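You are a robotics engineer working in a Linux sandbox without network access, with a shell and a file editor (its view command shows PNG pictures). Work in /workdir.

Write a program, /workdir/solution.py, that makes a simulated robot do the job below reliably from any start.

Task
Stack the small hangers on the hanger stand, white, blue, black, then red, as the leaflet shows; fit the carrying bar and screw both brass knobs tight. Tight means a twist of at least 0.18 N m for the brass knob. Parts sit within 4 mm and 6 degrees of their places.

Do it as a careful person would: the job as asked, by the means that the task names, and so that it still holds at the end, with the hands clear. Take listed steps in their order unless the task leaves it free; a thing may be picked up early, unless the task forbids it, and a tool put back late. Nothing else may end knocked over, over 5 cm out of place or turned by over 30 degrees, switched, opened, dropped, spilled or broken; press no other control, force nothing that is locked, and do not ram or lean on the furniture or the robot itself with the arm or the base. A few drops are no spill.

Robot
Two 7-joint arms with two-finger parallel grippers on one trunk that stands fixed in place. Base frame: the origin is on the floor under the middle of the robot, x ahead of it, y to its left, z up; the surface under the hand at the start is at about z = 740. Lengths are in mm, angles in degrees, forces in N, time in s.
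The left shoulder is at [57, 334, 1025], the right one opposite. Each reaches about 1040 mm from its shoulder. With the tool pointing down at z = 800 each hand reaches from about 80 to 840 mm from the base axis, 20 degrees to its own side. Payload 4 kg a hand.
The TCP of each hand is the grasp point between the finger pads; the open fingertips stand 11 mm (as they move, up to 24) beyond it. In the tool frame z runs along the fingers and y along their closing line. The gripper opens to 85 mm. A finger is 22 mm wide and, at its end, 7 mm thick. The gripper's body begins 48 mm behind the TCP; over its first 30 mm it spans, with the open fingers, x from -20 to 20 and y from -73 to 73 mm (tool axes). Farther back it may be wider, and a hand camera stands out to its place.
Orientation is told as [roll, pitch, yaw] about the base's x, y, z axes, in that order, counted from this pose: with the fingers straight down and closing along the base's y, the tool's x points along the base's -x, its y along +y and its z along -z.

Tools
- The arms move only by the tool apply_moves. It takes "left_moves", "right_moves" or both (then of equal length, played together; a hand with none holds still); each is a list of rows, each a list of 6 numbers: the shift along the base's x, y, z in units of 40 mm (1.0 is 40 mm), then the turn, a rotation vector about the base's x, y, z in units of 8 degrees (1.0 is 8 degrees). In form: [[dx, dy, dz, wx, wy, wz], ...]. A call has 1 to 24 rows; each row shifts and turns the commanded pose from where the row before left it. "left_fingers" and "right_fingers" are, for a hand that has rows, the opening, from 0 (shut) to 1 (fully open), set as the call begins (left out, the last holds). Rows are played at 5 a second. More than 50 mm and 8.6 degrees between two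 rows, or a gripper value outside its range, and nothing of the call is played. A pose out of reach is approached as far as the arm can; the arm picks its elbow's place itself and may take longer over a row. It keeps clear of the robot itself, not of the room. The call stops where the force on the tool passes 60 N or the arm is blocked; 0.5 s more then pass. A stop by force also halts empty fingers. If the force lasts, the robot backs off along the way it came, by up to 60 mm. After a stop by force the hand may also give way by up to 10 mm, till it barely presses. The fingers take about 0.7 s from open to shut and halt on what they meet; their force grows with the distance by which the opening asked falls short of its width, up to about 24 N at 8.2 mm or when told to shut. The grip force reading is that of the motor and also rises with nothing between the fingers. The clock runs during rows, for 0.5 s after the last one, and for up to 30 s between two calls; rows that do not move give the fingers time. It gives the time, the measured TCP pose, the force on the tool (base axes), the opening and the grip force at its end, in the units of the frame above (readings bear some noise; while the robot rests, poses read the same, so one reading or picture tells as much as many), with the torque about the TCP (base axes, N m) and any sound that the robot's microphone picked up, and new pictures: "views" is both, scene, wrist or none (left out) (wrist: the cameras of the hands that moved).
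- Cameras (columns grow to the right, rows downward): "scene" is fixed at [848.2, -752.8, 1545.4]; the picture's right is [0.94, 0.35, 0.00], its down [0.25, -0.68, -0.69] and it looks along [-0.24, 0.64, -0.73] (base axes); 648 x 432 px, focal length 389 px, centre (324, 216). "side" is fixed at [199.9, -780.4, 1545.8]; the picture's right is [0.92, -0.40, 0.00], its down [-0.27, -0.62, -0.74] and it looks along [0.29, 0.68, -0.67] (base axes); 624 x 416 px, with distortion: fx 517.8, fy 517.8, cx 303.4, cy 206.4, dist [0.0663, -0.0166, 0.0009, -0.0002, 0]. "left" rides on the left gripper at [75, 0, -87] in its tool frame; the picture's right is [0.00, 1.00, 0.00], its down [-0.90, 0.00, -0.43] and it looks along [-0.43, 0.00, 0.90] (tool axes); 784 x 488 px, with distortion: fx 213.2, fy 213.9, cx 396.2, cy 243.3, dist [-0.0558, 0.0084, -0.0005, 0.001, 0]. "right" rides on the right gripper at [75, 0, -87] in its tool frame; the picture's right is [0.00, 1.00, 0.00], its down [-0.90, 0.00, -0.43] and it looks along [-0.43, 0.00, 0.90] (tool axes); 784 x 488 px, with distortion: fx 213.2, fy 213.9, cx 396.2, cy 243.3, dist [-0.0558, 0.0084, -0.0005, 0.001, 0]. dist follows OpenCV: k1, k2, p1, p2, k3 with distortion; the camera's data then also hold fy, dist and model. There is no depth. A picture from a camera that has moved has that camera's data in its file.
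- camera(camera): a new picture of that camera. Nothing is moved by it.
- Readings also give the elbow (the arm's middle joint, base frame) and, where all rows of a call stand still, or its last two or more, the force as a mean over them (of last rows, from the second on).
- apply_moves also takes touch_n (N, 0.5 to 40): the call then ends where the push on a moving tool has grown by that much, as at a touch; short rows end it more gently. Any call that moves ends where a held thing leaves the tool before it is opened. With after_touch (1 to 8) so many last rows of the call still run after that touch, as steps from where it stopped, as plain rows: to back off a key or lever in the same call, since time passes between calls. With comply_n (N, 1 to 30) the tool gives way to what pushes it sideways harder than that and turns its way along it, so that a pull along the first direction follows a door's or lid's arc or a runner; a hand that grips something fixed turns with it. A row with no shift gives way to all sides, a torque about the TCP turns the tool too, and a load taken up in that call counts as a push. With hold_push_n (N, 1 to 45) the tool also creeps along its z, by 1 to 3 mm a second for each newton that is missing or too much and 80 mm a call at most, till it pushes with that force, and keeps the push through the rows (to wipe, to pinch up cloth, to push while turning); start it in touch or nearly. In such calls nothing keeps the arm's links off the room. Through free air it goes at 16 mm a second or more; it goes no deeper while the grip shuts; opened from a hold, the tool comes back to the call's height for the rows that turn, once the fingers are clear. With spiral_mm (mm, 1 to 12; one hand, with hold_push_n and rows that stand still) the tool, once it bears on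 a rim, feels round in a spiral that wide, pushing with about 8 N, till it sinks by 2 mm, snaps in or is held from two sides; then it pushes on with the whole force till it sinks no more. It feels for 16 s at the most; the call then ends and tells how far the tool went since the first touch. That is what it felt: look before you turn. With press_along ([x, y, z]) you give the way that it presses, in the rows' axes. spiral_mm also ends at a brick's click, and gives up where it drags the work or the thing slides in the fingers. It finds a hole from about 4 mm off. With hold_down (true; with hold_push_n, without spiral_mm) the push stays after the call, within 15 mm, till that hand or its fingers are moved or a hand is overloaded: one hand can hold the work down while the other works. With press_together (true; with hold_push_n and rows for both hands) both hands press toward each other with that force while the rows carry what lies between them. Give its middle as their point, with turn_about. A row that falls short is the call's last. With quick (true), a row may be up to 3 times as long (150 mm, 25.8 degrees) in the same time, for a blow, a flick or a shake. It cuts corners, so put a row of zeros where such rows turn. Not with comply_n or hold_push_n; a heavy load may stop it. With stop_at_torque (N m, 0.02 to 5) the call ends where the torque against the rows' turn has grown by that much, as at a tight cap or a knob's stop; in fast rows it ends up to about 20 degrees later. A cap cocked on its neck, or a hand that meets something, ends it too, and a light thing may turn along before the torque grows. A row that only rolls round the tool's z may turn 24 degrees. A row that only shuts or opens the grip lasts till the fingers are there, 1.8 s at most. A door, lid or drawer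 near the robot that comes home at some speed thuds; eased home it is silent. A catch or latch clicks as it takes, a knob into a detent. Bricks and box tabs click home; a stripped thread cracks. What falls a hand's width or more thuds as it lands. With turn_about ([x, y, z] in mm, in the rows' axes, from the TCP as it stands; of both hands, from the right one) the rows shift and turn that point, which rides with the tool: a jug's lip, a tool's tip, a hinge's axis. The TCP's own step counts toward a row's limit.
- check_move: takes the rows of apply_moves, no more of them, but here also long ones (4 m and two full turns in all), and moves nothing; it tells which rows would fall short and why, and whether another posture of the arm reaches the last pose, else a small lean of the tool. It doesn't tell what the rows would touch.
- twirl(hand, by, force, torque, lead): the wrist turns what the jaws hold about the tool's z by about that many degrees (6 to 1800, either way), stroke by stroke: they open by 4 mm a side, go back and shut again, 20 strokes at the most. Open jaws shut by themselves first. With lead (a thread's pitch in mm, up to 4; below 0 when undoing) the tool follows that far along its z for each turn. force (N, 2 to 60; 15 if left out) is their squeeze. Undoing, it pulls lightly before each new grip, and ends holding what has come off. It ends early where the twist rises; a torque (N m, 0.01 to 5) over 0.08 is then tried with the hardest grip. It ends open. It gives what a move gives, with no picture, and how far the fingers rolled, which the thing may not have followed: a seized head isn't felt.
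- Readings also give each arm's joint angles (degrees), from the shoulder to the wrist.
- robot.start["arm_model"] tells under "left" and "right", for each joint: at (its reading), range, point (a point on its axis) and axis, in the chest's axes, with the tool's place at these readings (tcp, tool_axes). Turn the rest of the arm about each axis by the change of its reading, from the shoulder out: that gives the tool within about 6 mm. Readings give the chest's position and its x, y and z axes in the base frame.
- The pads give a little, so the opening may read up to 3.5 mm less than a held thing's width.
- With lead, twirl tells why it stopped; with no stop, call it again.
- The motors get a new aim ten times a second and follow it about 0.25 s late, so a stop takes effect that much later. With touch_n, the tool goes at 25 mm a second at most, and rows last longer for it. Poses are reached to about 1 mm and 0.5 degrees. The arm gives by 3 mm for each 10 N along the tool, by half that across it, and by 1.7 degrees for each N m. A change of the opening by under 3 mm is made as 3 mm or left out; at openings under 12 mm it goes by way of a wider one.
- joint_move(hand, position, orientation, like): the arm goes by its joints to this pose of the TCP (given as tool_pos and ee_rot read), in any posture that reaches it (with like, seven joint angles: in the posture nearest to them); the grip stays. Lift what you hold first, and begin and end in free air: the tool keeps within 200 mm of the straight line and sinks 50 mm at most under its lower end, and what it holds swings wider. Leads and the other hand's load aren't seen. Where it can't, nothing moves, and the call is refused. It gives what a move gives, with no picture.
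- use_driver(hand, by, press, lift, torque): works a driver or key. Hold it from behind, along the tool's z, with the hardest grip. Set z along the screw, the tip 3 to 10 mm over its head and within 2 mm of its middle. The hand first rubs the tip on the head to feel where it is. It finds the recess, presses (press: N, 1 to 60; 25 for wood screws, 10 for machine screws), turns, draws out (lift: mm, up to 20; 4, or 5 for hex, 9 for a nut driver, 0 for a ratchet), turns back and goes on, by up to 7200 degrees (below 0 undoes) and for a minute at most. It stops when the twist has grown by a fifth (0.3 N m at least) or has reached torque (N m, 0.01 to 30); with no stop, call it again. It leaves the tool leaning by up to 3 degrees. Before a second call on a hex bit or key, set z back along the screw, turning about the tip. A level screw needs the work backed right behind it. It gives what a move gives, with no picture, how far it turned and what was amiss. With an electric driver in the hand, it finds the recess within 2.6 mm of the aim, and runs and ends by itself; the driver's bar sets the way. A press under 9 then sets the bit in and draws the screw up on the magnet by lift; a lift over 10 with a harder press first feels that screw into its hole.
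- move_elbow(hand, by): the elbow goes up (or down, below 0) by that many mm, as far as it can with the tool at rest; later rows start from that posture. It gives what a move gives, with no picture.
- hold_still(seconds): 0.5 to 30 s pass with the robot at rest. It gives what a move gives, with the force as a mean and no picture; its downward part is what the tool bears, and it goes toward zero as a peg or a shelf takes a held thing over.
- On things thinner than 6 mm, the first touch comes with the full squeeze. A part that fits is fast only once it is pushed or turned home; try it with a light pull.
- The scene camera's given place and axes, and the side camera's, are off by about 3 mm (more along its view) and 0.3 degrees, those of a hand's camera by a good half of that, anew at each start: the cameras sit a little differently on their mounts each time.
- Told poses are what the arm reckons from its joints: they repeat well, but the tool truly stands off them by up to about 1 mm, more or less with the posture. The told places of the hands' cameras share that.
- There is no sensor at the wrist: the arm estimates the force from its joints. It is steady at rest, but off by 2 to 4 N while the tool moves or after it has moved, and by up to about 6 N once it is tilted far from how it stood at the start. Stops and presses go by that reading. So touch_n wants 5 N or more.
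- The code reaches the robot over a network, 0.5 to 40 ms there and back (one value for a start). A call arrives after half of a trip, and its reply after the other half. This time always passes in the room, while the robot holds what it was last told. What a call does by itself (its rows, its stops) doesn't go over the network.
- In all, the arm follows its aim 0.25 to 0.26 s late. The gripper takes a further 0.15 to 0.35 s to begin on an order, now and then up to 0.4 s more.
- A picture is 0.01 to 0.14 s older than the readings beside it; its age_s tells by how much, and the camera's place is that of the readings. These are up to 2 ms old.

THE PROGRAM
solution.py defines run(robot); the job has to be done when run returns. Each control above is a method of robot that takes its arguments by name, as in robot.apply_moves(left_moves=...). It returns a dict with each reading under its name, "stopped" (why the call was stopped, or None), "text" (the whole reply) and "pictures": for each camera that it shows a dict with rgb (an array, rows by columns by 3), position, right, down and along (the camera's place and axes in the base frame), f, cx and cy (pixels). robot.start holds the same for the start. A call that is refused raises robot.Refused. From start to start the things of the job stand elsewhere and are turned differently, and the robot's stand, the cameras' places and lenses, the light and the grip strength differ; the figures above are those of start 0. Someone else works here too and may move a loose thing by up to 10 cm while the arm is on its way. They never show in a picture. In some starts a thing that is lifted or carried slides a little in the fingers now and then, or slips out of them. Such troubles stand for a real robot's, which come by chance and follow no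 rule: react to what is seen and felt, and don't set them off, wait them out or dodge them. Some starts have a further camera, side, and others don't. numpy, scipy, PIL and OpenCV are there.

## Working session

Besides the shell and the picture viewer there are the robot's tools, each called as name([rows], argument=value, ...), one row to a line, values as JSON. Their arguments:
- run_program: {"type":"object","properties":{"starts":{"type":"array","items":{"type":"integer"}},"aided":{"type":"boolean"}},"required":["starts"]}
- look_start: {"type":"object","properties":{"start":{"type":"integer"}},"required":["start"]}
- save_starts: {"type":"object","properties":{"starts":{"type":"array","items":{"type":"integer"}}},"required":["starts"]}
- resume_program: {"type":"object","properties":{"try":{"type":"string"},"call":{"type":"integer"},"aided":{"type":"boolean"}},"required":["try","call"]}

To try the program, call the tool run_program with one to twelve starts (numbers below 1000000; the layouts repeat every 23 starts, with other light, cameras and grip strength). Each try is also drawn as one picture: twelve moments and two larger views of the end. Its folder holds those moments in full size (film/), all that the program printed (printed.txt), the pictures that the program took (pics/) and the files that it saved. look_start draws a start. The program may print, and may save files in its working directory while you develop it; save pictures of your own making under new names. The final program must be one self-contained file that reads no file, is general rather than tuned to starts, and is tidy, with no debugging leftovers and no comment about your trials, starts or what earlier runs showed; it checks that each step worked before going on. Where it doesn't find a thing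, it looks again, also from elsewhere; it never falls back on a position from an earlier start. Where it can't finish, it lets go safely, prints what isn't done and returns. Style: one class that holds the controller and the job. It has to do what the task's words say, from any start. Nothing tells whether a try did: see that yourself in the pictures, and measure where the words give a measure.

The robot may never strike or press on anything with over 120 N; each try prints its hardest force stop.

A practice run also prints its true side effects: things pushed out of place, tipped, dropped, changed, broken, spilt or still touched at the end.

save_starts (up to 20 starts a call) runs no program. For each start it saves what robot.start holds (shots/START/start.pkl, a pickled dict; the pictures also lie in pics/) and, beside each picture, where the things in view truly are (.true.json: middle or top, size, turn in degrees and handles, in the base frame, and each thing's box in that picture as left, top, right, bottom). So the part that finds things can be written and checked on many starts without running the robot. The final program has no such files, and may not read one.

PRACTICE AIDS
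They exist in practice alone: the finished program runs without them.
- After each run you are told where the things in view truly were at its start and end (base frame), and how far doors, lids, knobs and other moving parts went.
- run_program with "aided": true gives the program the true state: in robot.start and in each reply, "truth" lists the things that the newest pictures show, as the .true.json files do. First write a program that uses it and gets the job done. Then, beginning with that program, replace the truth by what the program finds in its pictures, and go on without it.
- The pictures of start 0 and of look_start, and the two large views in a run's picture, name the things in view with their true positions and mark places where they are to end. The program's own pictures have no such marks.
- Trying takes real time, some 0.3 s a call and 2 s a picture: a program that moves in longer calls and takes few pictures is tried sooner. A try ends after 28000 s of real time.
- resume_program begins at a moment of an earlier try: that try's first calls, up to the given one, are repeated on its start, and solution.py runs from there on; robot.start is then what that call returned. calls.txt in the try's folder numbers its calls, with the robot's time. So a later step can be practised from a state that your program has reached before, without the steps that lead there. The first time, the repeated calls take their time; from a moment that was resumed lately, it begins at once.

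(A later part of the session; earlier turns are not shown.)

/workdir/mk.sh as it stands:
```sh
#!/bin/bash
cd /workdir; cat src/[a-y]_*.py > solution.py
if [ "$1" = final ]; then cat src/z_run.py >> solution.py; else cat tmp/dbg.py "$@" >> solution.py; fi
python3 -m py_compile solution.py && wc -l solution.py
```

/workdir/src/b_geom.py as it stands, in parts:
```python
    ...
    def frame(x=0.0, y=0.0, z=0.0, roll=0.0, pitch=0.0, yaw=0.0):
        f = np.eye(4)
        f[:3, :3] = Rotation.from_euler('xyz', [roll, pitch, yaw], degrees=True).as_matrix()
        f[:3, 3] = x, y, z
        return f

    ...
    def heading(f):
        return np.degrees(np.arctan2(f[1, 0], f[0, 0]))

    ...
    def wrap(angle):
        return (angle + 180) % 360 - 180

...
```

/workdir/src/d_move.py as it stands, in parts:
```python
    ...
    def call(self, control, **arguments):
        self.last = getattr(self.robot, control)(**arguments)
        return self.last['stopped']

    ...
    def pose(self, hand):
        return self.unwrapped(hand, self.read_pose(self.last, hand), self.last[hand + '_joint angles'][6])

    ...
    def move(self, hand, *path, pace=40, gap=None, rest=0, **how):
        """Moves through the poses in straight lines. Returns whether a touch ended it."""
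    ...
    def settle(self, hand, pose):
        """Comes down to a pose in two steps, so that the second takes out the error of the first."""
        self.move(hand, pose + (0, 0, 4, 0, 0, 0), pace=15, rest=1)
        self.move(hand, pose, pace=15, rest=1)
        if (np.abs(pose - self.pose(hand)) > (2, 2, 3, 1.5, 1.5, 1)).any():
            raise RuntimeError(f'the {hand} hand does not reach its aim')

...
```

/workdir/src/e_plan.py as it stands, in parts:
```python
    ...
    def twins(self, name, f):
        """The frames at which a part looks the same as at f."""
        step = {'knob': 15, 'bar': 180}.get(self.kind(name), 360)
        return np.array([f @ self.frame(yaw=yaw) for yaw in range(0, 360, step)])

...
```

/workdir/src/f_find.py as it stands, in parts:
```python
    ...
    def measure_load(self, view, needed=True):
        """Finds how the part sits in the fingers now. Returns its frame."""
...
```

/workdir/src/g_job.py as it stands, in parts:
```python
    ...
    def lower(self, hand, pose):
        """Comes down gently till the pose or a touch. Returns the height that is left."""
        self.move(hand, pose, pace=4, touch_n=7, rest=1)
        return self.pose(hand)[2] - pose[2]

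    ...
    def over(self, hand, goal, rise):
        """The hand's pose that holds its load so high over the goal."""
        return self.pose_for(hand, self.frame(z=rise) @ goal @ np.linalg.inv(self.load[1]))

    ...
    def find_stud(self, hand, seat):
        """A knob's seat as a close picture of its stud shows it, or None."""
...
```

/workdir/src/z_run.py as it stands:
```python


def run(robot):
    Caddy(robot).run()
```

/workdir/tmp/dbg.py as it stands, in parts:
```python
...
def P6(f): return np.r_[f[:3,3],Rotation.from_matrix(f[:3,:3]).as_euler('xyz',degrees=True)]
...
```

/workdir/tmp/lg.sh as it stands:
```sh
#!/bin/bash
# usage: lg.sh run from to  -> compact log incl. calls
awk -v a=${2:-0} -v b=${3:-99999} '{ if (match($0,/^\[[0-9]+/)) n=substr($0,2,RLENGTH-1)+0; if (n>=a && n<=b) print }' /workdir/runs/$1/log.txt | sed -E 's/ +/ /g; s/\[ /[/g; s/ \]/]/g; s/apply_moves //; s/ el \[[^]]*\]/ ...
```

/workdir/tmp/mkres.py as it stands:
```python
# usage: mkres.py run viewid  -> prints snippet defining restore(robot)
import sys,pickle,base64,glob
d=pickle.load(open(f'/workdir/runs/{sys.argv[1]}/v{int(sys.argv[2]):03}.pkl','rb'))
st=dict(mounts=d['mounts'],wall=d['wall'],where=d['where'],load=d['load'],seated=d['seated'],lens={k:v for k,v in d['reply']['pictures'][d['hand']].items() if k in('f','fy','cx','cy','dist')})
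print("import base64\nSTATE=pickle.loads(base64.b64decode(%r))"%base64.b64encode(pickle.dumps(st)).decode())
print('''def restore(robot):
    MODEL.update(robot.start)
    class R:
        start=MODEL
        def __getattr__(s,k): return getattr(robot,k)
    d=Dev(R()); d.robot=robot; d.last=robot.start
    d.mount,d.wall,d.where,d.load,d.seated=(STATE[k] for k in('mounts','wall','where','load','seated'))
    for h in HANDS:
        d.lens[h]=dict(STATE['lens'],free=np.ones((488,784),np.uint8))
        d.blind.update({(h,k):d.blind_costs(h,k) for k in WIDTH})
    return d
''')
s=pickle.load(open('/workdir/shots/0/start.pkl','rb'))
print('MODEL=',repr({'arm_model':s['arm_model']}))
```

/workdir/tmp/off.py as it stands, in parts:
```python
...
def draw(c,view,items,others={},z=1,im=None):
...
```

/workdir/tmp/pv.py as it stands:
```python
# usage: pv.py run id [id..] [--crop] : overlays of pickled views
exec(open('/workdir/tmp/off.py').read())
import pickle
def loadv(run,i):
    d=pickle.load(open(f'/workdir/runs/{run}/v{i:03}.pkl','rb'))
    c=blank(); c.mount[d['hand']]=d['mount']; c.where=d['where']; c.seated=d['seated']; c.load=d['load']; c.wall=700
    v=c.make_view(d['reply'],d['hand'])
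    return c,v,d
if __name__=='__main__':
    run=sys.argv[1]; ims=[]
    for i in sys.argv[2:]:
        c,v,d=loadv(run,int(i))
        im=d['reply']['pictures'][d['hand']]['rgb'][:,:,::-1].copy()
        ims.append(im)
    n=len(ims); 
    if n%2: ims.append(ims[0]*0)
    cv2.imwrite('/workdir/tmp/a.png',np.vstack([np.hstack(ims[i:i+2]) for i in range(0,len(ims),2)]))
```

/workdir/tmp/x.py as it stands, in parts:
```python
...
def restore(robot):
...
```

```bash
cd /workdir; W=330 tmp/lg.sh 017_start2 134 141| grep -v '^ ' | cut -c1-300; echo; W=170 tmp/lg.sh 017_start3 118 163 | grep -v '^ ' | grep -E 'PICK|measure_load|aim stand \[.*,|lower ->|thread_on|LOWER' | sed -E 's/ d \[[^]]*\]//' | head -40
```

```text
[134 t258] . right 3 [609.6 -121.3 903.5 0. -0.2 -90.1] F [-0.2 -1.1 1.] Tz 0.01 gap 27.5 34.6 q7 55.5 68 
[135 t259] . right 1 [609.8 -121.2 903.9 0. -0.2 -90.1] F [-0.4 -1.2 0.9] Tz -0.01 gap 27.5 34.7 q7 55.5 68 
[135 t259] fit measure_load first knob [46] [609.7 -120.9 876.3 -0. -0.3 -90.1] d [0.1 -0.1 0.3 0. -0.1 0.] n50 sh0.79 err [-0.3 -0.8 -0.7] 0.0 tilt 0
[135 t259] fit find_stud stud [46] [610.3 -81.5 848. 0. 0. -90.1] d [0.3 1.2 0. 0. 0. 0.] n26 sh0.88 err [0.3 0.5 0.]
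[136 t261] . right 4 [610.6 -82.5 898.9 0. 0.3 -90.1] F [0.2 -0.5 0.] Tz 0.13 gap 27.5 34.6 q7 53.0 66 
[137 t262] . right 2 [610.3 -81.2 894.3 0. 0.3 -90.1] F [1.6 -1.3 0.7] Tz 0.18 gap 27.5 34.5 q7 52.9 65 
[137 t262] LOWER right [610.4 -82. 879.6 0. 0.1 -90.1]
[138 t263] . right 5 [610.6 -82.5 887.6 -0.1 -0.1 -90.1] F [1. 0.3 -1.6] Tz 0.13 gap 27.5 34.8 q7 52.7 65 stopped in row 5 (right hand): the force on the tool changed by as much as was asked; the commanded pose now lies on the row's line, as far along as the tool got 
[138 t263] lower -> 8.022328949185408
[139 t273] . right 5 [607.4 -88.5 882. 0.2 0.3 -89.8] F [-1.8 -4.4 0.9] Tz 0.12 gap 27.5 34.3 q7 53.1 66 stopped in row 5 (right hand): it sank and bears again, or is held from two sides; the commanded pose is now the measured one 
[139 t273] TEXT {'stopped': 'stopped in row 5 (right hand): it sank and bears again, or is held from two sides; the commanded pose is now the measured one', 'time': 272.8, 'the right tool went since the first touch': [-2.9, -5.8, -5.4], 'stopped in row 5 (right hand)': 'it sank and bears again, or i
[140 t275] . right 5 [607.4 -88.5 882. 0.3 0.3 -89.8] F [0.4 0.4 -0.7] Tz 0.13 gap 44.0 0.0 q7 53.1 66 
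[141 t276] . right 2 [609.1 -81.4 877.5 0.2 0.3 -89.8] F [0.6 -1. 0.3] Tz 0.22 gap 44.0 0.1 q7 52.7 66 

[118 t228] PICK bar left [-7.9 -4.1 32. 10. -20. -0.]
[122 t233] LOWER left [806.1 147.5 772. 10. -20. -90.1]
[123 t235] lower -> 0.5756362117168692
[126 t240] fit measure_load bar [43] [810. 124.9 781.3 -0.8 0.5 -89.7] n181 sh0.80 err [0.1 -6.2 -2.7] 0.3 tilt 0
[129 t248] fit measure_load bar [44] [481.7 128.5 938.9 0.6 -0.5 91.6] n178 sh0.84 err [-0.2 0.5 -2.2] -0.4 tilt 1
[131 t252] fit measure_load bar [45] [570.1 136.3 872.5 1.3 -0.6 91.9] n154 sh0.71 err [-0.7 1.2 -3.5] -0.1 tilt 0
[131 t252] fit aim stand [44, 45] [571.7 135.9 738.8 0.1 0. -88.2] n230 sh0.71 err [0.6 -0.2 -1.1] -0.2 tilt 0
[133 t255] LOWER left [576.3 118.7 881.1 9. -19.3 -267.9]
[134 t258] lower -> 1.7820510263271672
[135 t258] fit measure_load bar [46] [570.6 135.6 845.3 0.3 5.4 92.1] n141 sh0.65 err [-0.4 0.2 -3.7] 0.1 tilt 6
[136 t260] thread_on -> False
[138 t263] fit measure_load bar [47] [483.1 70.9 939. 0.2 3.5 92.8] n168 sh0.78 err [-0.9 1.2 -2.] -0.2 tilt 3
[140 t267] fit measure_load bar [48] [567.5 141.6 871.9 -0. -0. 94.4] n154 sh0.67 err [-1.5 10.5 -4.1] -0.6 tilt 1
[140 t267] fit aim stand [47, 48] [568.3 131.9 739.3 0. 0. -85.6] n224 sh0.68 err [1.2 0.9 -0.7] -0.6 tilt 0
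[142 t270] LOWER left [574.9 101.2 881.4 9.1 -28.2 -266.9]
[143 t272] lower -> 12.739812915228413
[144 t273] fit measure_load bar [49] [567.9 131.5 857.6 0.1 0.3 94.6] n157 sh0.68 err [-2. 10.5 -4.4] -0.4 tilt 0
[145 t275] thread_on -> False
[147 t277] fit measure_load bar [50] [478.2 132. 898. -0.3 0.3 94.4] n177 sh0.73 err [-1.8 16. -4.] 0.4 tilt 1
[149 t281] fit measure_load bar [51] [568.2 126.1 872.5 0.5 -0.6 94.3] n153 sh0.67 err [-1.7 10.1 -3.5] 0.3 tilt 1
[149 t281] fit aim stand [50, 51] [568. 131.2 739.4 0. 0. -85.6] n165 sh0.49 err [0.8 0.3 -0.6] -0.6 tilt 0
[151 t284] LOWER left [574.5 100.3 881.3 9.1 -28.5 -266.9]
[152 t286] lower -> 12.725461939706179
[153 t286] fit measure_load bar [52] [568. 130.6 857.7 -0.1 0.3 94.8] n159 sh0.69 err [-2. 10.6 -4.3] -0.2 tilt 0
[154 t288] thread_on -> False
[156 t292] fit measure_load bar [53] [477.7 126.4 898.4 0.3 0.2 94.8] n175 sh0.76 err [-1.3 10.5 -2.6] -0.2 tilt 1
[158 t296] fit measure_load bar [54] [568.8 131.2 872.1 -0.1 -0.2 93.9] n154 sh0.67 err [-2.2 10.2 -3.9] -0.1 tilt 1
[158 t296] fit aim stand [53, 54] [568.3 130.9 739.5 0. 0. -85.8] n151 sh0.48 err [1.2 -0.1 -0.4] -0.8 tilt 0
[160 t299] LOWER left [574.6 99.9 881.1 9. -28.8 -267.2]
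[161 t301] lower -> 12.81773278947503
[162 t301] fit measure_load bar [55] [568.1 130.2 857.6 0.3 0.4 94.4] n155 sh0.68 err [-1.9 10.2 -4.4] 0.4 tilt 0
[163 t303] thread_on -> False
```

```bash
cd /workdir; cat > tmp/t10.py <<'E'
__name__='x'
exec(open('/workdir/tmp/pv.py').read())
out=[]
for i in (43,45,48):
    c,v,d=loadv('017_start3',i)
    t=[t for t in d['reply']['truth'] if t['name']=='carrying bar'][0]; print(t)
    f=c.measure_load(v); print(pose(f))
    raw=cv2.resize(d['reply']['pictures'][d['hand']]['rgb'][:,:,::-1].copy(),None,fx=3,fy=3,interpolation=cv2.INTER_CUBIC)
    im=draw(c,v,{'bar':f},{},3,np.uint8(np.clip(raw*1.5,0,255)))
    out.append(im[0:960,930:1450])
cv2.imwrite('tmp/a.png',np.hstack(out))
E
python3 tmp/t10.py
```

```text
{'name': 'carrying bar', 'centre': [810.0, 131.0, 790.0], 'size': [276.0, 26.0, 13.0], 'yaw': -90.0, 'tilt': 0, 'foot_top_z': [784.0, 797.0]}
[809.98 124.87 781.28  -0.8    0.47 -89.74]
{'name': 'carrying bar', 'centre': [571.0, 135.0, 882.0], 'size': [276.0, 26.0, 13.0], 'yaw': 92.0, 'tilt': 0, 'foot_top_z': [875.0, 889.0]}
[570.13 136.25 872.48   1.32  -0.64  91.89]
{'name': 'carrying bar', 'centre': [569.0, 131.0, 882.0], 'size': [276.0, 26.0, 13.0], 'yaw': 95.0, 'tilt': 1, 'foot_top_z': [874.0, 889.0]}
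[567.5  141.55 871.85  -0.04  -0.03  94.39]
```

View /workdir/tmp/a.png

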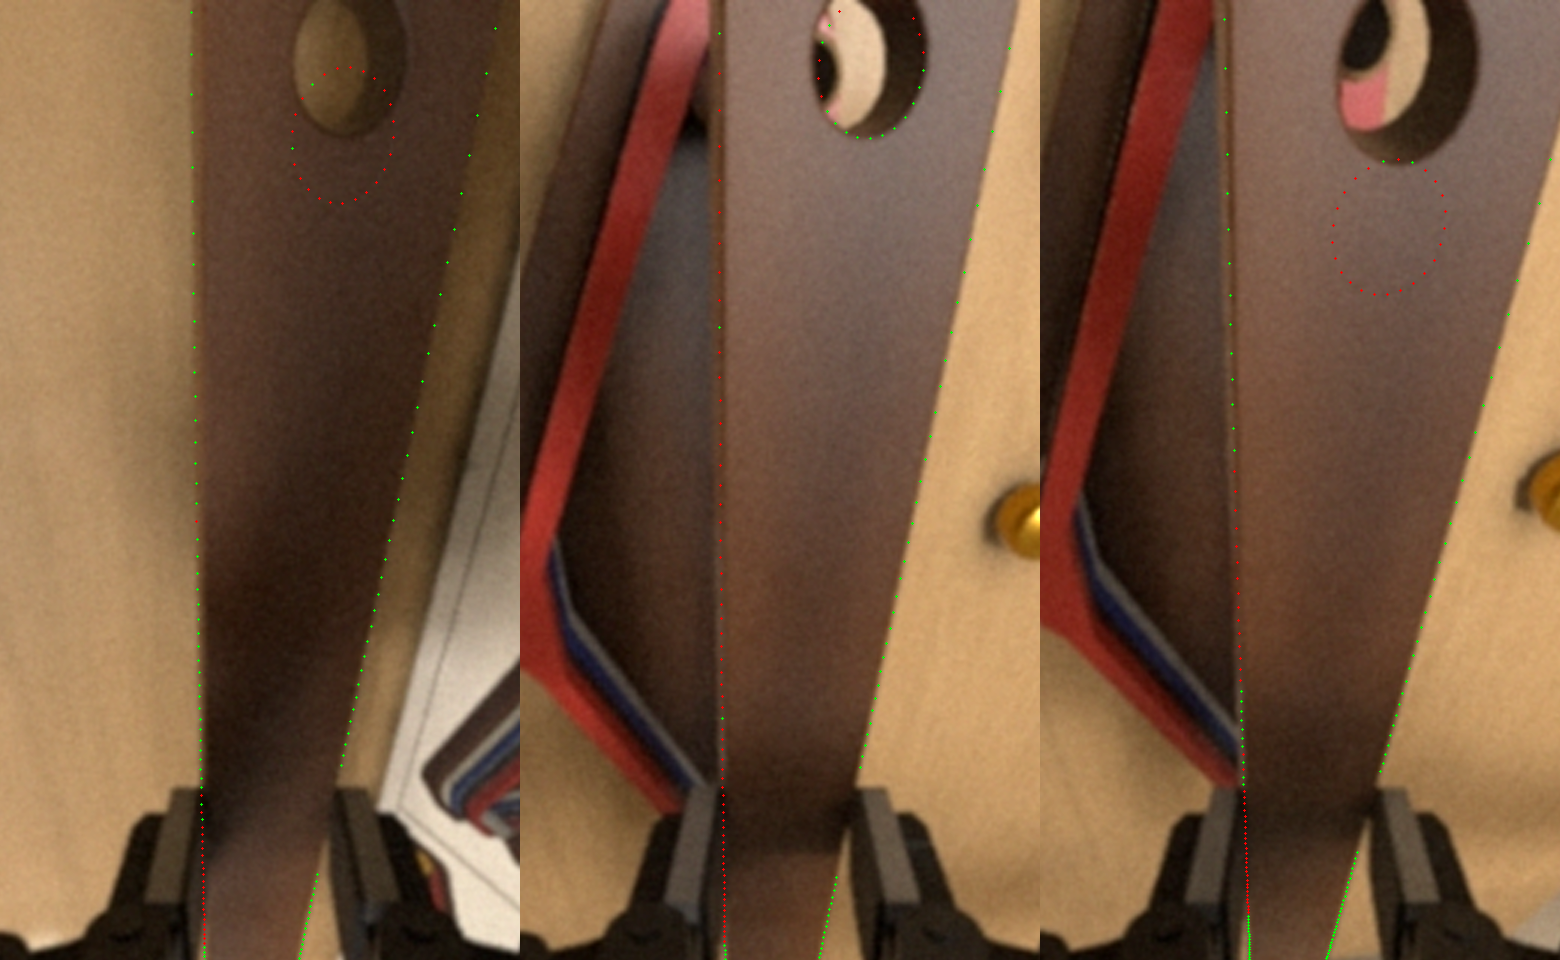

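```bash
cd /workdir; python3 tmp/mkres.py 017_start2 46 > tmp/x.py; cat >> tmp/x.py <<'E'
def run(robot):
    d=restore(robot); h='right'; name=d.load[0]
    seat=d.seat(name,1)@d.frame(yaw=0)
    seat=min((d.seat(name,p) for p in (1,-1)),key=lambda s:np.linalg.norm((d.where['stand']@s)[:2,3]-(610,-82)))
    seat=min(d.twins(name,seat),key=lambda s:abs(d.wrap(d.heading(d.where['stand']@s)+90)))
    goal=d.find_stud(h,seat); print(P6(goal))
    for k,(x,y) in enumerate([(0,0),(.8,0),(-.8,0),(0,.8),(0,-.8),(1.6,0),(-1.6,0),(0,1.6),(0,-1.6),(2.4,0),(-2.4,0),(0,2.4),(0,-2.4)]):
        g=d.frame(x,y)@goal
        d.settle(h,d.over(h,g,19))
        sh=d.lower(h,d.over(h,g,4)); p=d.pose(h); e=p[:2]-d.over(h,goal,4)[:2]; msg=f'{x,y} at {e} short {sh:.1f}'
        if sh>6:
            st=d.call('apply_moves',right_moves=[[0,0,0,0,0,-1]]*4+[[0,0,0,0,0,1]]*4,hold_push_n=8)
            q=d.pose(h); msg+=f' turn-> {q[:2]-p[:2]} short {q[2]-d.over(h,g,4)[2]:.1f} {st}'
        d.move(h,np.r_[d.pose(h)[:2],897,d.pose(h)[3:]],pace=8)
        g2=d.find_stud(h,seat); print(msg,'stud moved',None if g2 is None else (g2-goal)[:2,3],'held',P6(d.load[1])[:3])
        if g2 is not None: goal=g2
E
./mk.sh tmp/x.py
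```

```text
1216 solution.py
```

resume_program(try="017_start2", call=135)

```text
start 2: the program crashed; ended at 229 s after 6 calls; force stops 0; side effects: none; picture: runs/018_start2/film.png
truly, at the start (base frame, mm): hanger stand middle [638.0, 40.0, 800.0], turned -90.0 degrees; small hanger middle [411.0, -214.0, 745.0], turned 164.0 degrees; small hanger middle [734.0, 366.0, 745.0], turned -85.0 degrees; small hanger middle [426.0, 366.0, 745.0], turned -177.0 degrees; small hanger middle [771.0, -375.0, 745.0], turned -119.0 degrees; carrying bar middle [755.0, 61.0, 746.0], turned -89.0 degrees; brass knob middle [694.0, -161.0, 751.0], turned 6.0 degrees; brass knob middle [526.0, -23.0, 751.0], turned -2.0 degrees
truly, at the end (base frame, mm): hanger stand middle [638.0, 40.0, 800.0], turned -90.0 degrees; small hanger middle [671.0, 39.0, 765.0], turned -90.0 degrees; small hanger middle [672.0, 40.0, 775.0], turned -90.0 degrees; small hanger middle [671.0, 39.0, 785.0], turned -90.0 degrees; small hanger middle [671.0, 39.0, 795.0], turned -90.0 degrees; carrying bar middle [547.0, 66.0, 753.0], turned -80.0 degrees; brass knob middle [694.0, -161.0, 751.0], turned 6.0 degrees; brass knob middle [518.0, -23.0, 751.0], turned 3.0 degrees; leaflet middle [946.0, 167.0, 873.0], turned -90.0 degrees
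Traceback (most recent call last):
  File "solution.py", line 1206, in run
    goal=d.find_stud(h,seat); print(P6(goal))
  File "solution.py", line 960, in find_stud
    self.measure_load(view)
    ~~~~~~~~~~~~~~~~~^^^^^^
  File "solution.py", line 796, in measure_load
    raise RuntimeError(f'the {name} is not seen in the hand')
RuntimeError: the first knob is not seen in the hand
```

```bash
cd /workdir; ls; ls src tmp runs | head -120; wc -l src/*; cat mk.sh
```

```text
__pycache__
mk.sh
pics
runs
shots
solution.py
src
start0
tmp
runs:
003_start0
004_start0
005_start0
006_start0
007_start0
008_start0
009_start0
010_start0
011_start0
012_start0
012_start1
012_start10
012_start11
012_start12
012_start13
012_start14
012_start15
012_start16
012_start17
012_start18
012_start19
012_start2
012_start20
012_start21
012_start22
012_start3
012_start4
012_start5
012_start6
012_start7
012_start8
012_start9
013_start12
013_start13
013_start14
013_start15
013_start16
013_start17
013_start18
013_start19
013_start20
013_start21
013_start22
014_start9
015_start1
015_start2
015_start3
015_start9
016_start3
017_start1
017_start2
017_start3
017_start9
018_start2

src:
a_head.py
a_init.py
b_geom.py
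c_see.py
d_move.py
e_plan.py
f_find.py
g_job.py
z_run.py

tmp:
a.png
b.png
ba0.pkl
ba12.pkl
base.py
col.py
dbg.py
kin.py
kv.pkl
lg.sh
m1.py
m2.py
m3.py
mkres.py
o1.txt
o2.txt
off.py
pv.py
sheet.py
sheet0.png
sheet1.png
sheet2.png
sheet3.png
t1.py
t10.py
t2.py
t3.py
t4.py
t5.py
t6.py
t7.py
t8.py
t9.py
truth.py
v_b0.png
v_b1.png
v_k0.png
v_k1.png
v_p0.png
v_p1.png
v_p2.png
v_p3.png
v_s0.png
v_s1.png
v_s2.png
v_w0.png
v_w1.png
v_w2.png
v_w3.png
v_w4.png
vis.py
x.py
   49 src/a_head.py
   19 src/a_init.py
  104 src/b_geom.py
  251 src/c_see.py
  173 src/d_move.py
  119 src/e_plan.py
  101 src/f_find.py
  308 src/g_job.py
    4 src/z_run.py
 1128 total
#!/bin/bash
cd /workdir; cat src/[a-y]_*.py > solution.py
if [ "$1" = final ]; then cat src/z_run.py >> solution.py; else cat tmp/dbg.py "$@" >> solution.py; fi
python3 -m py_compile solution.py && wc -l solution.py
```

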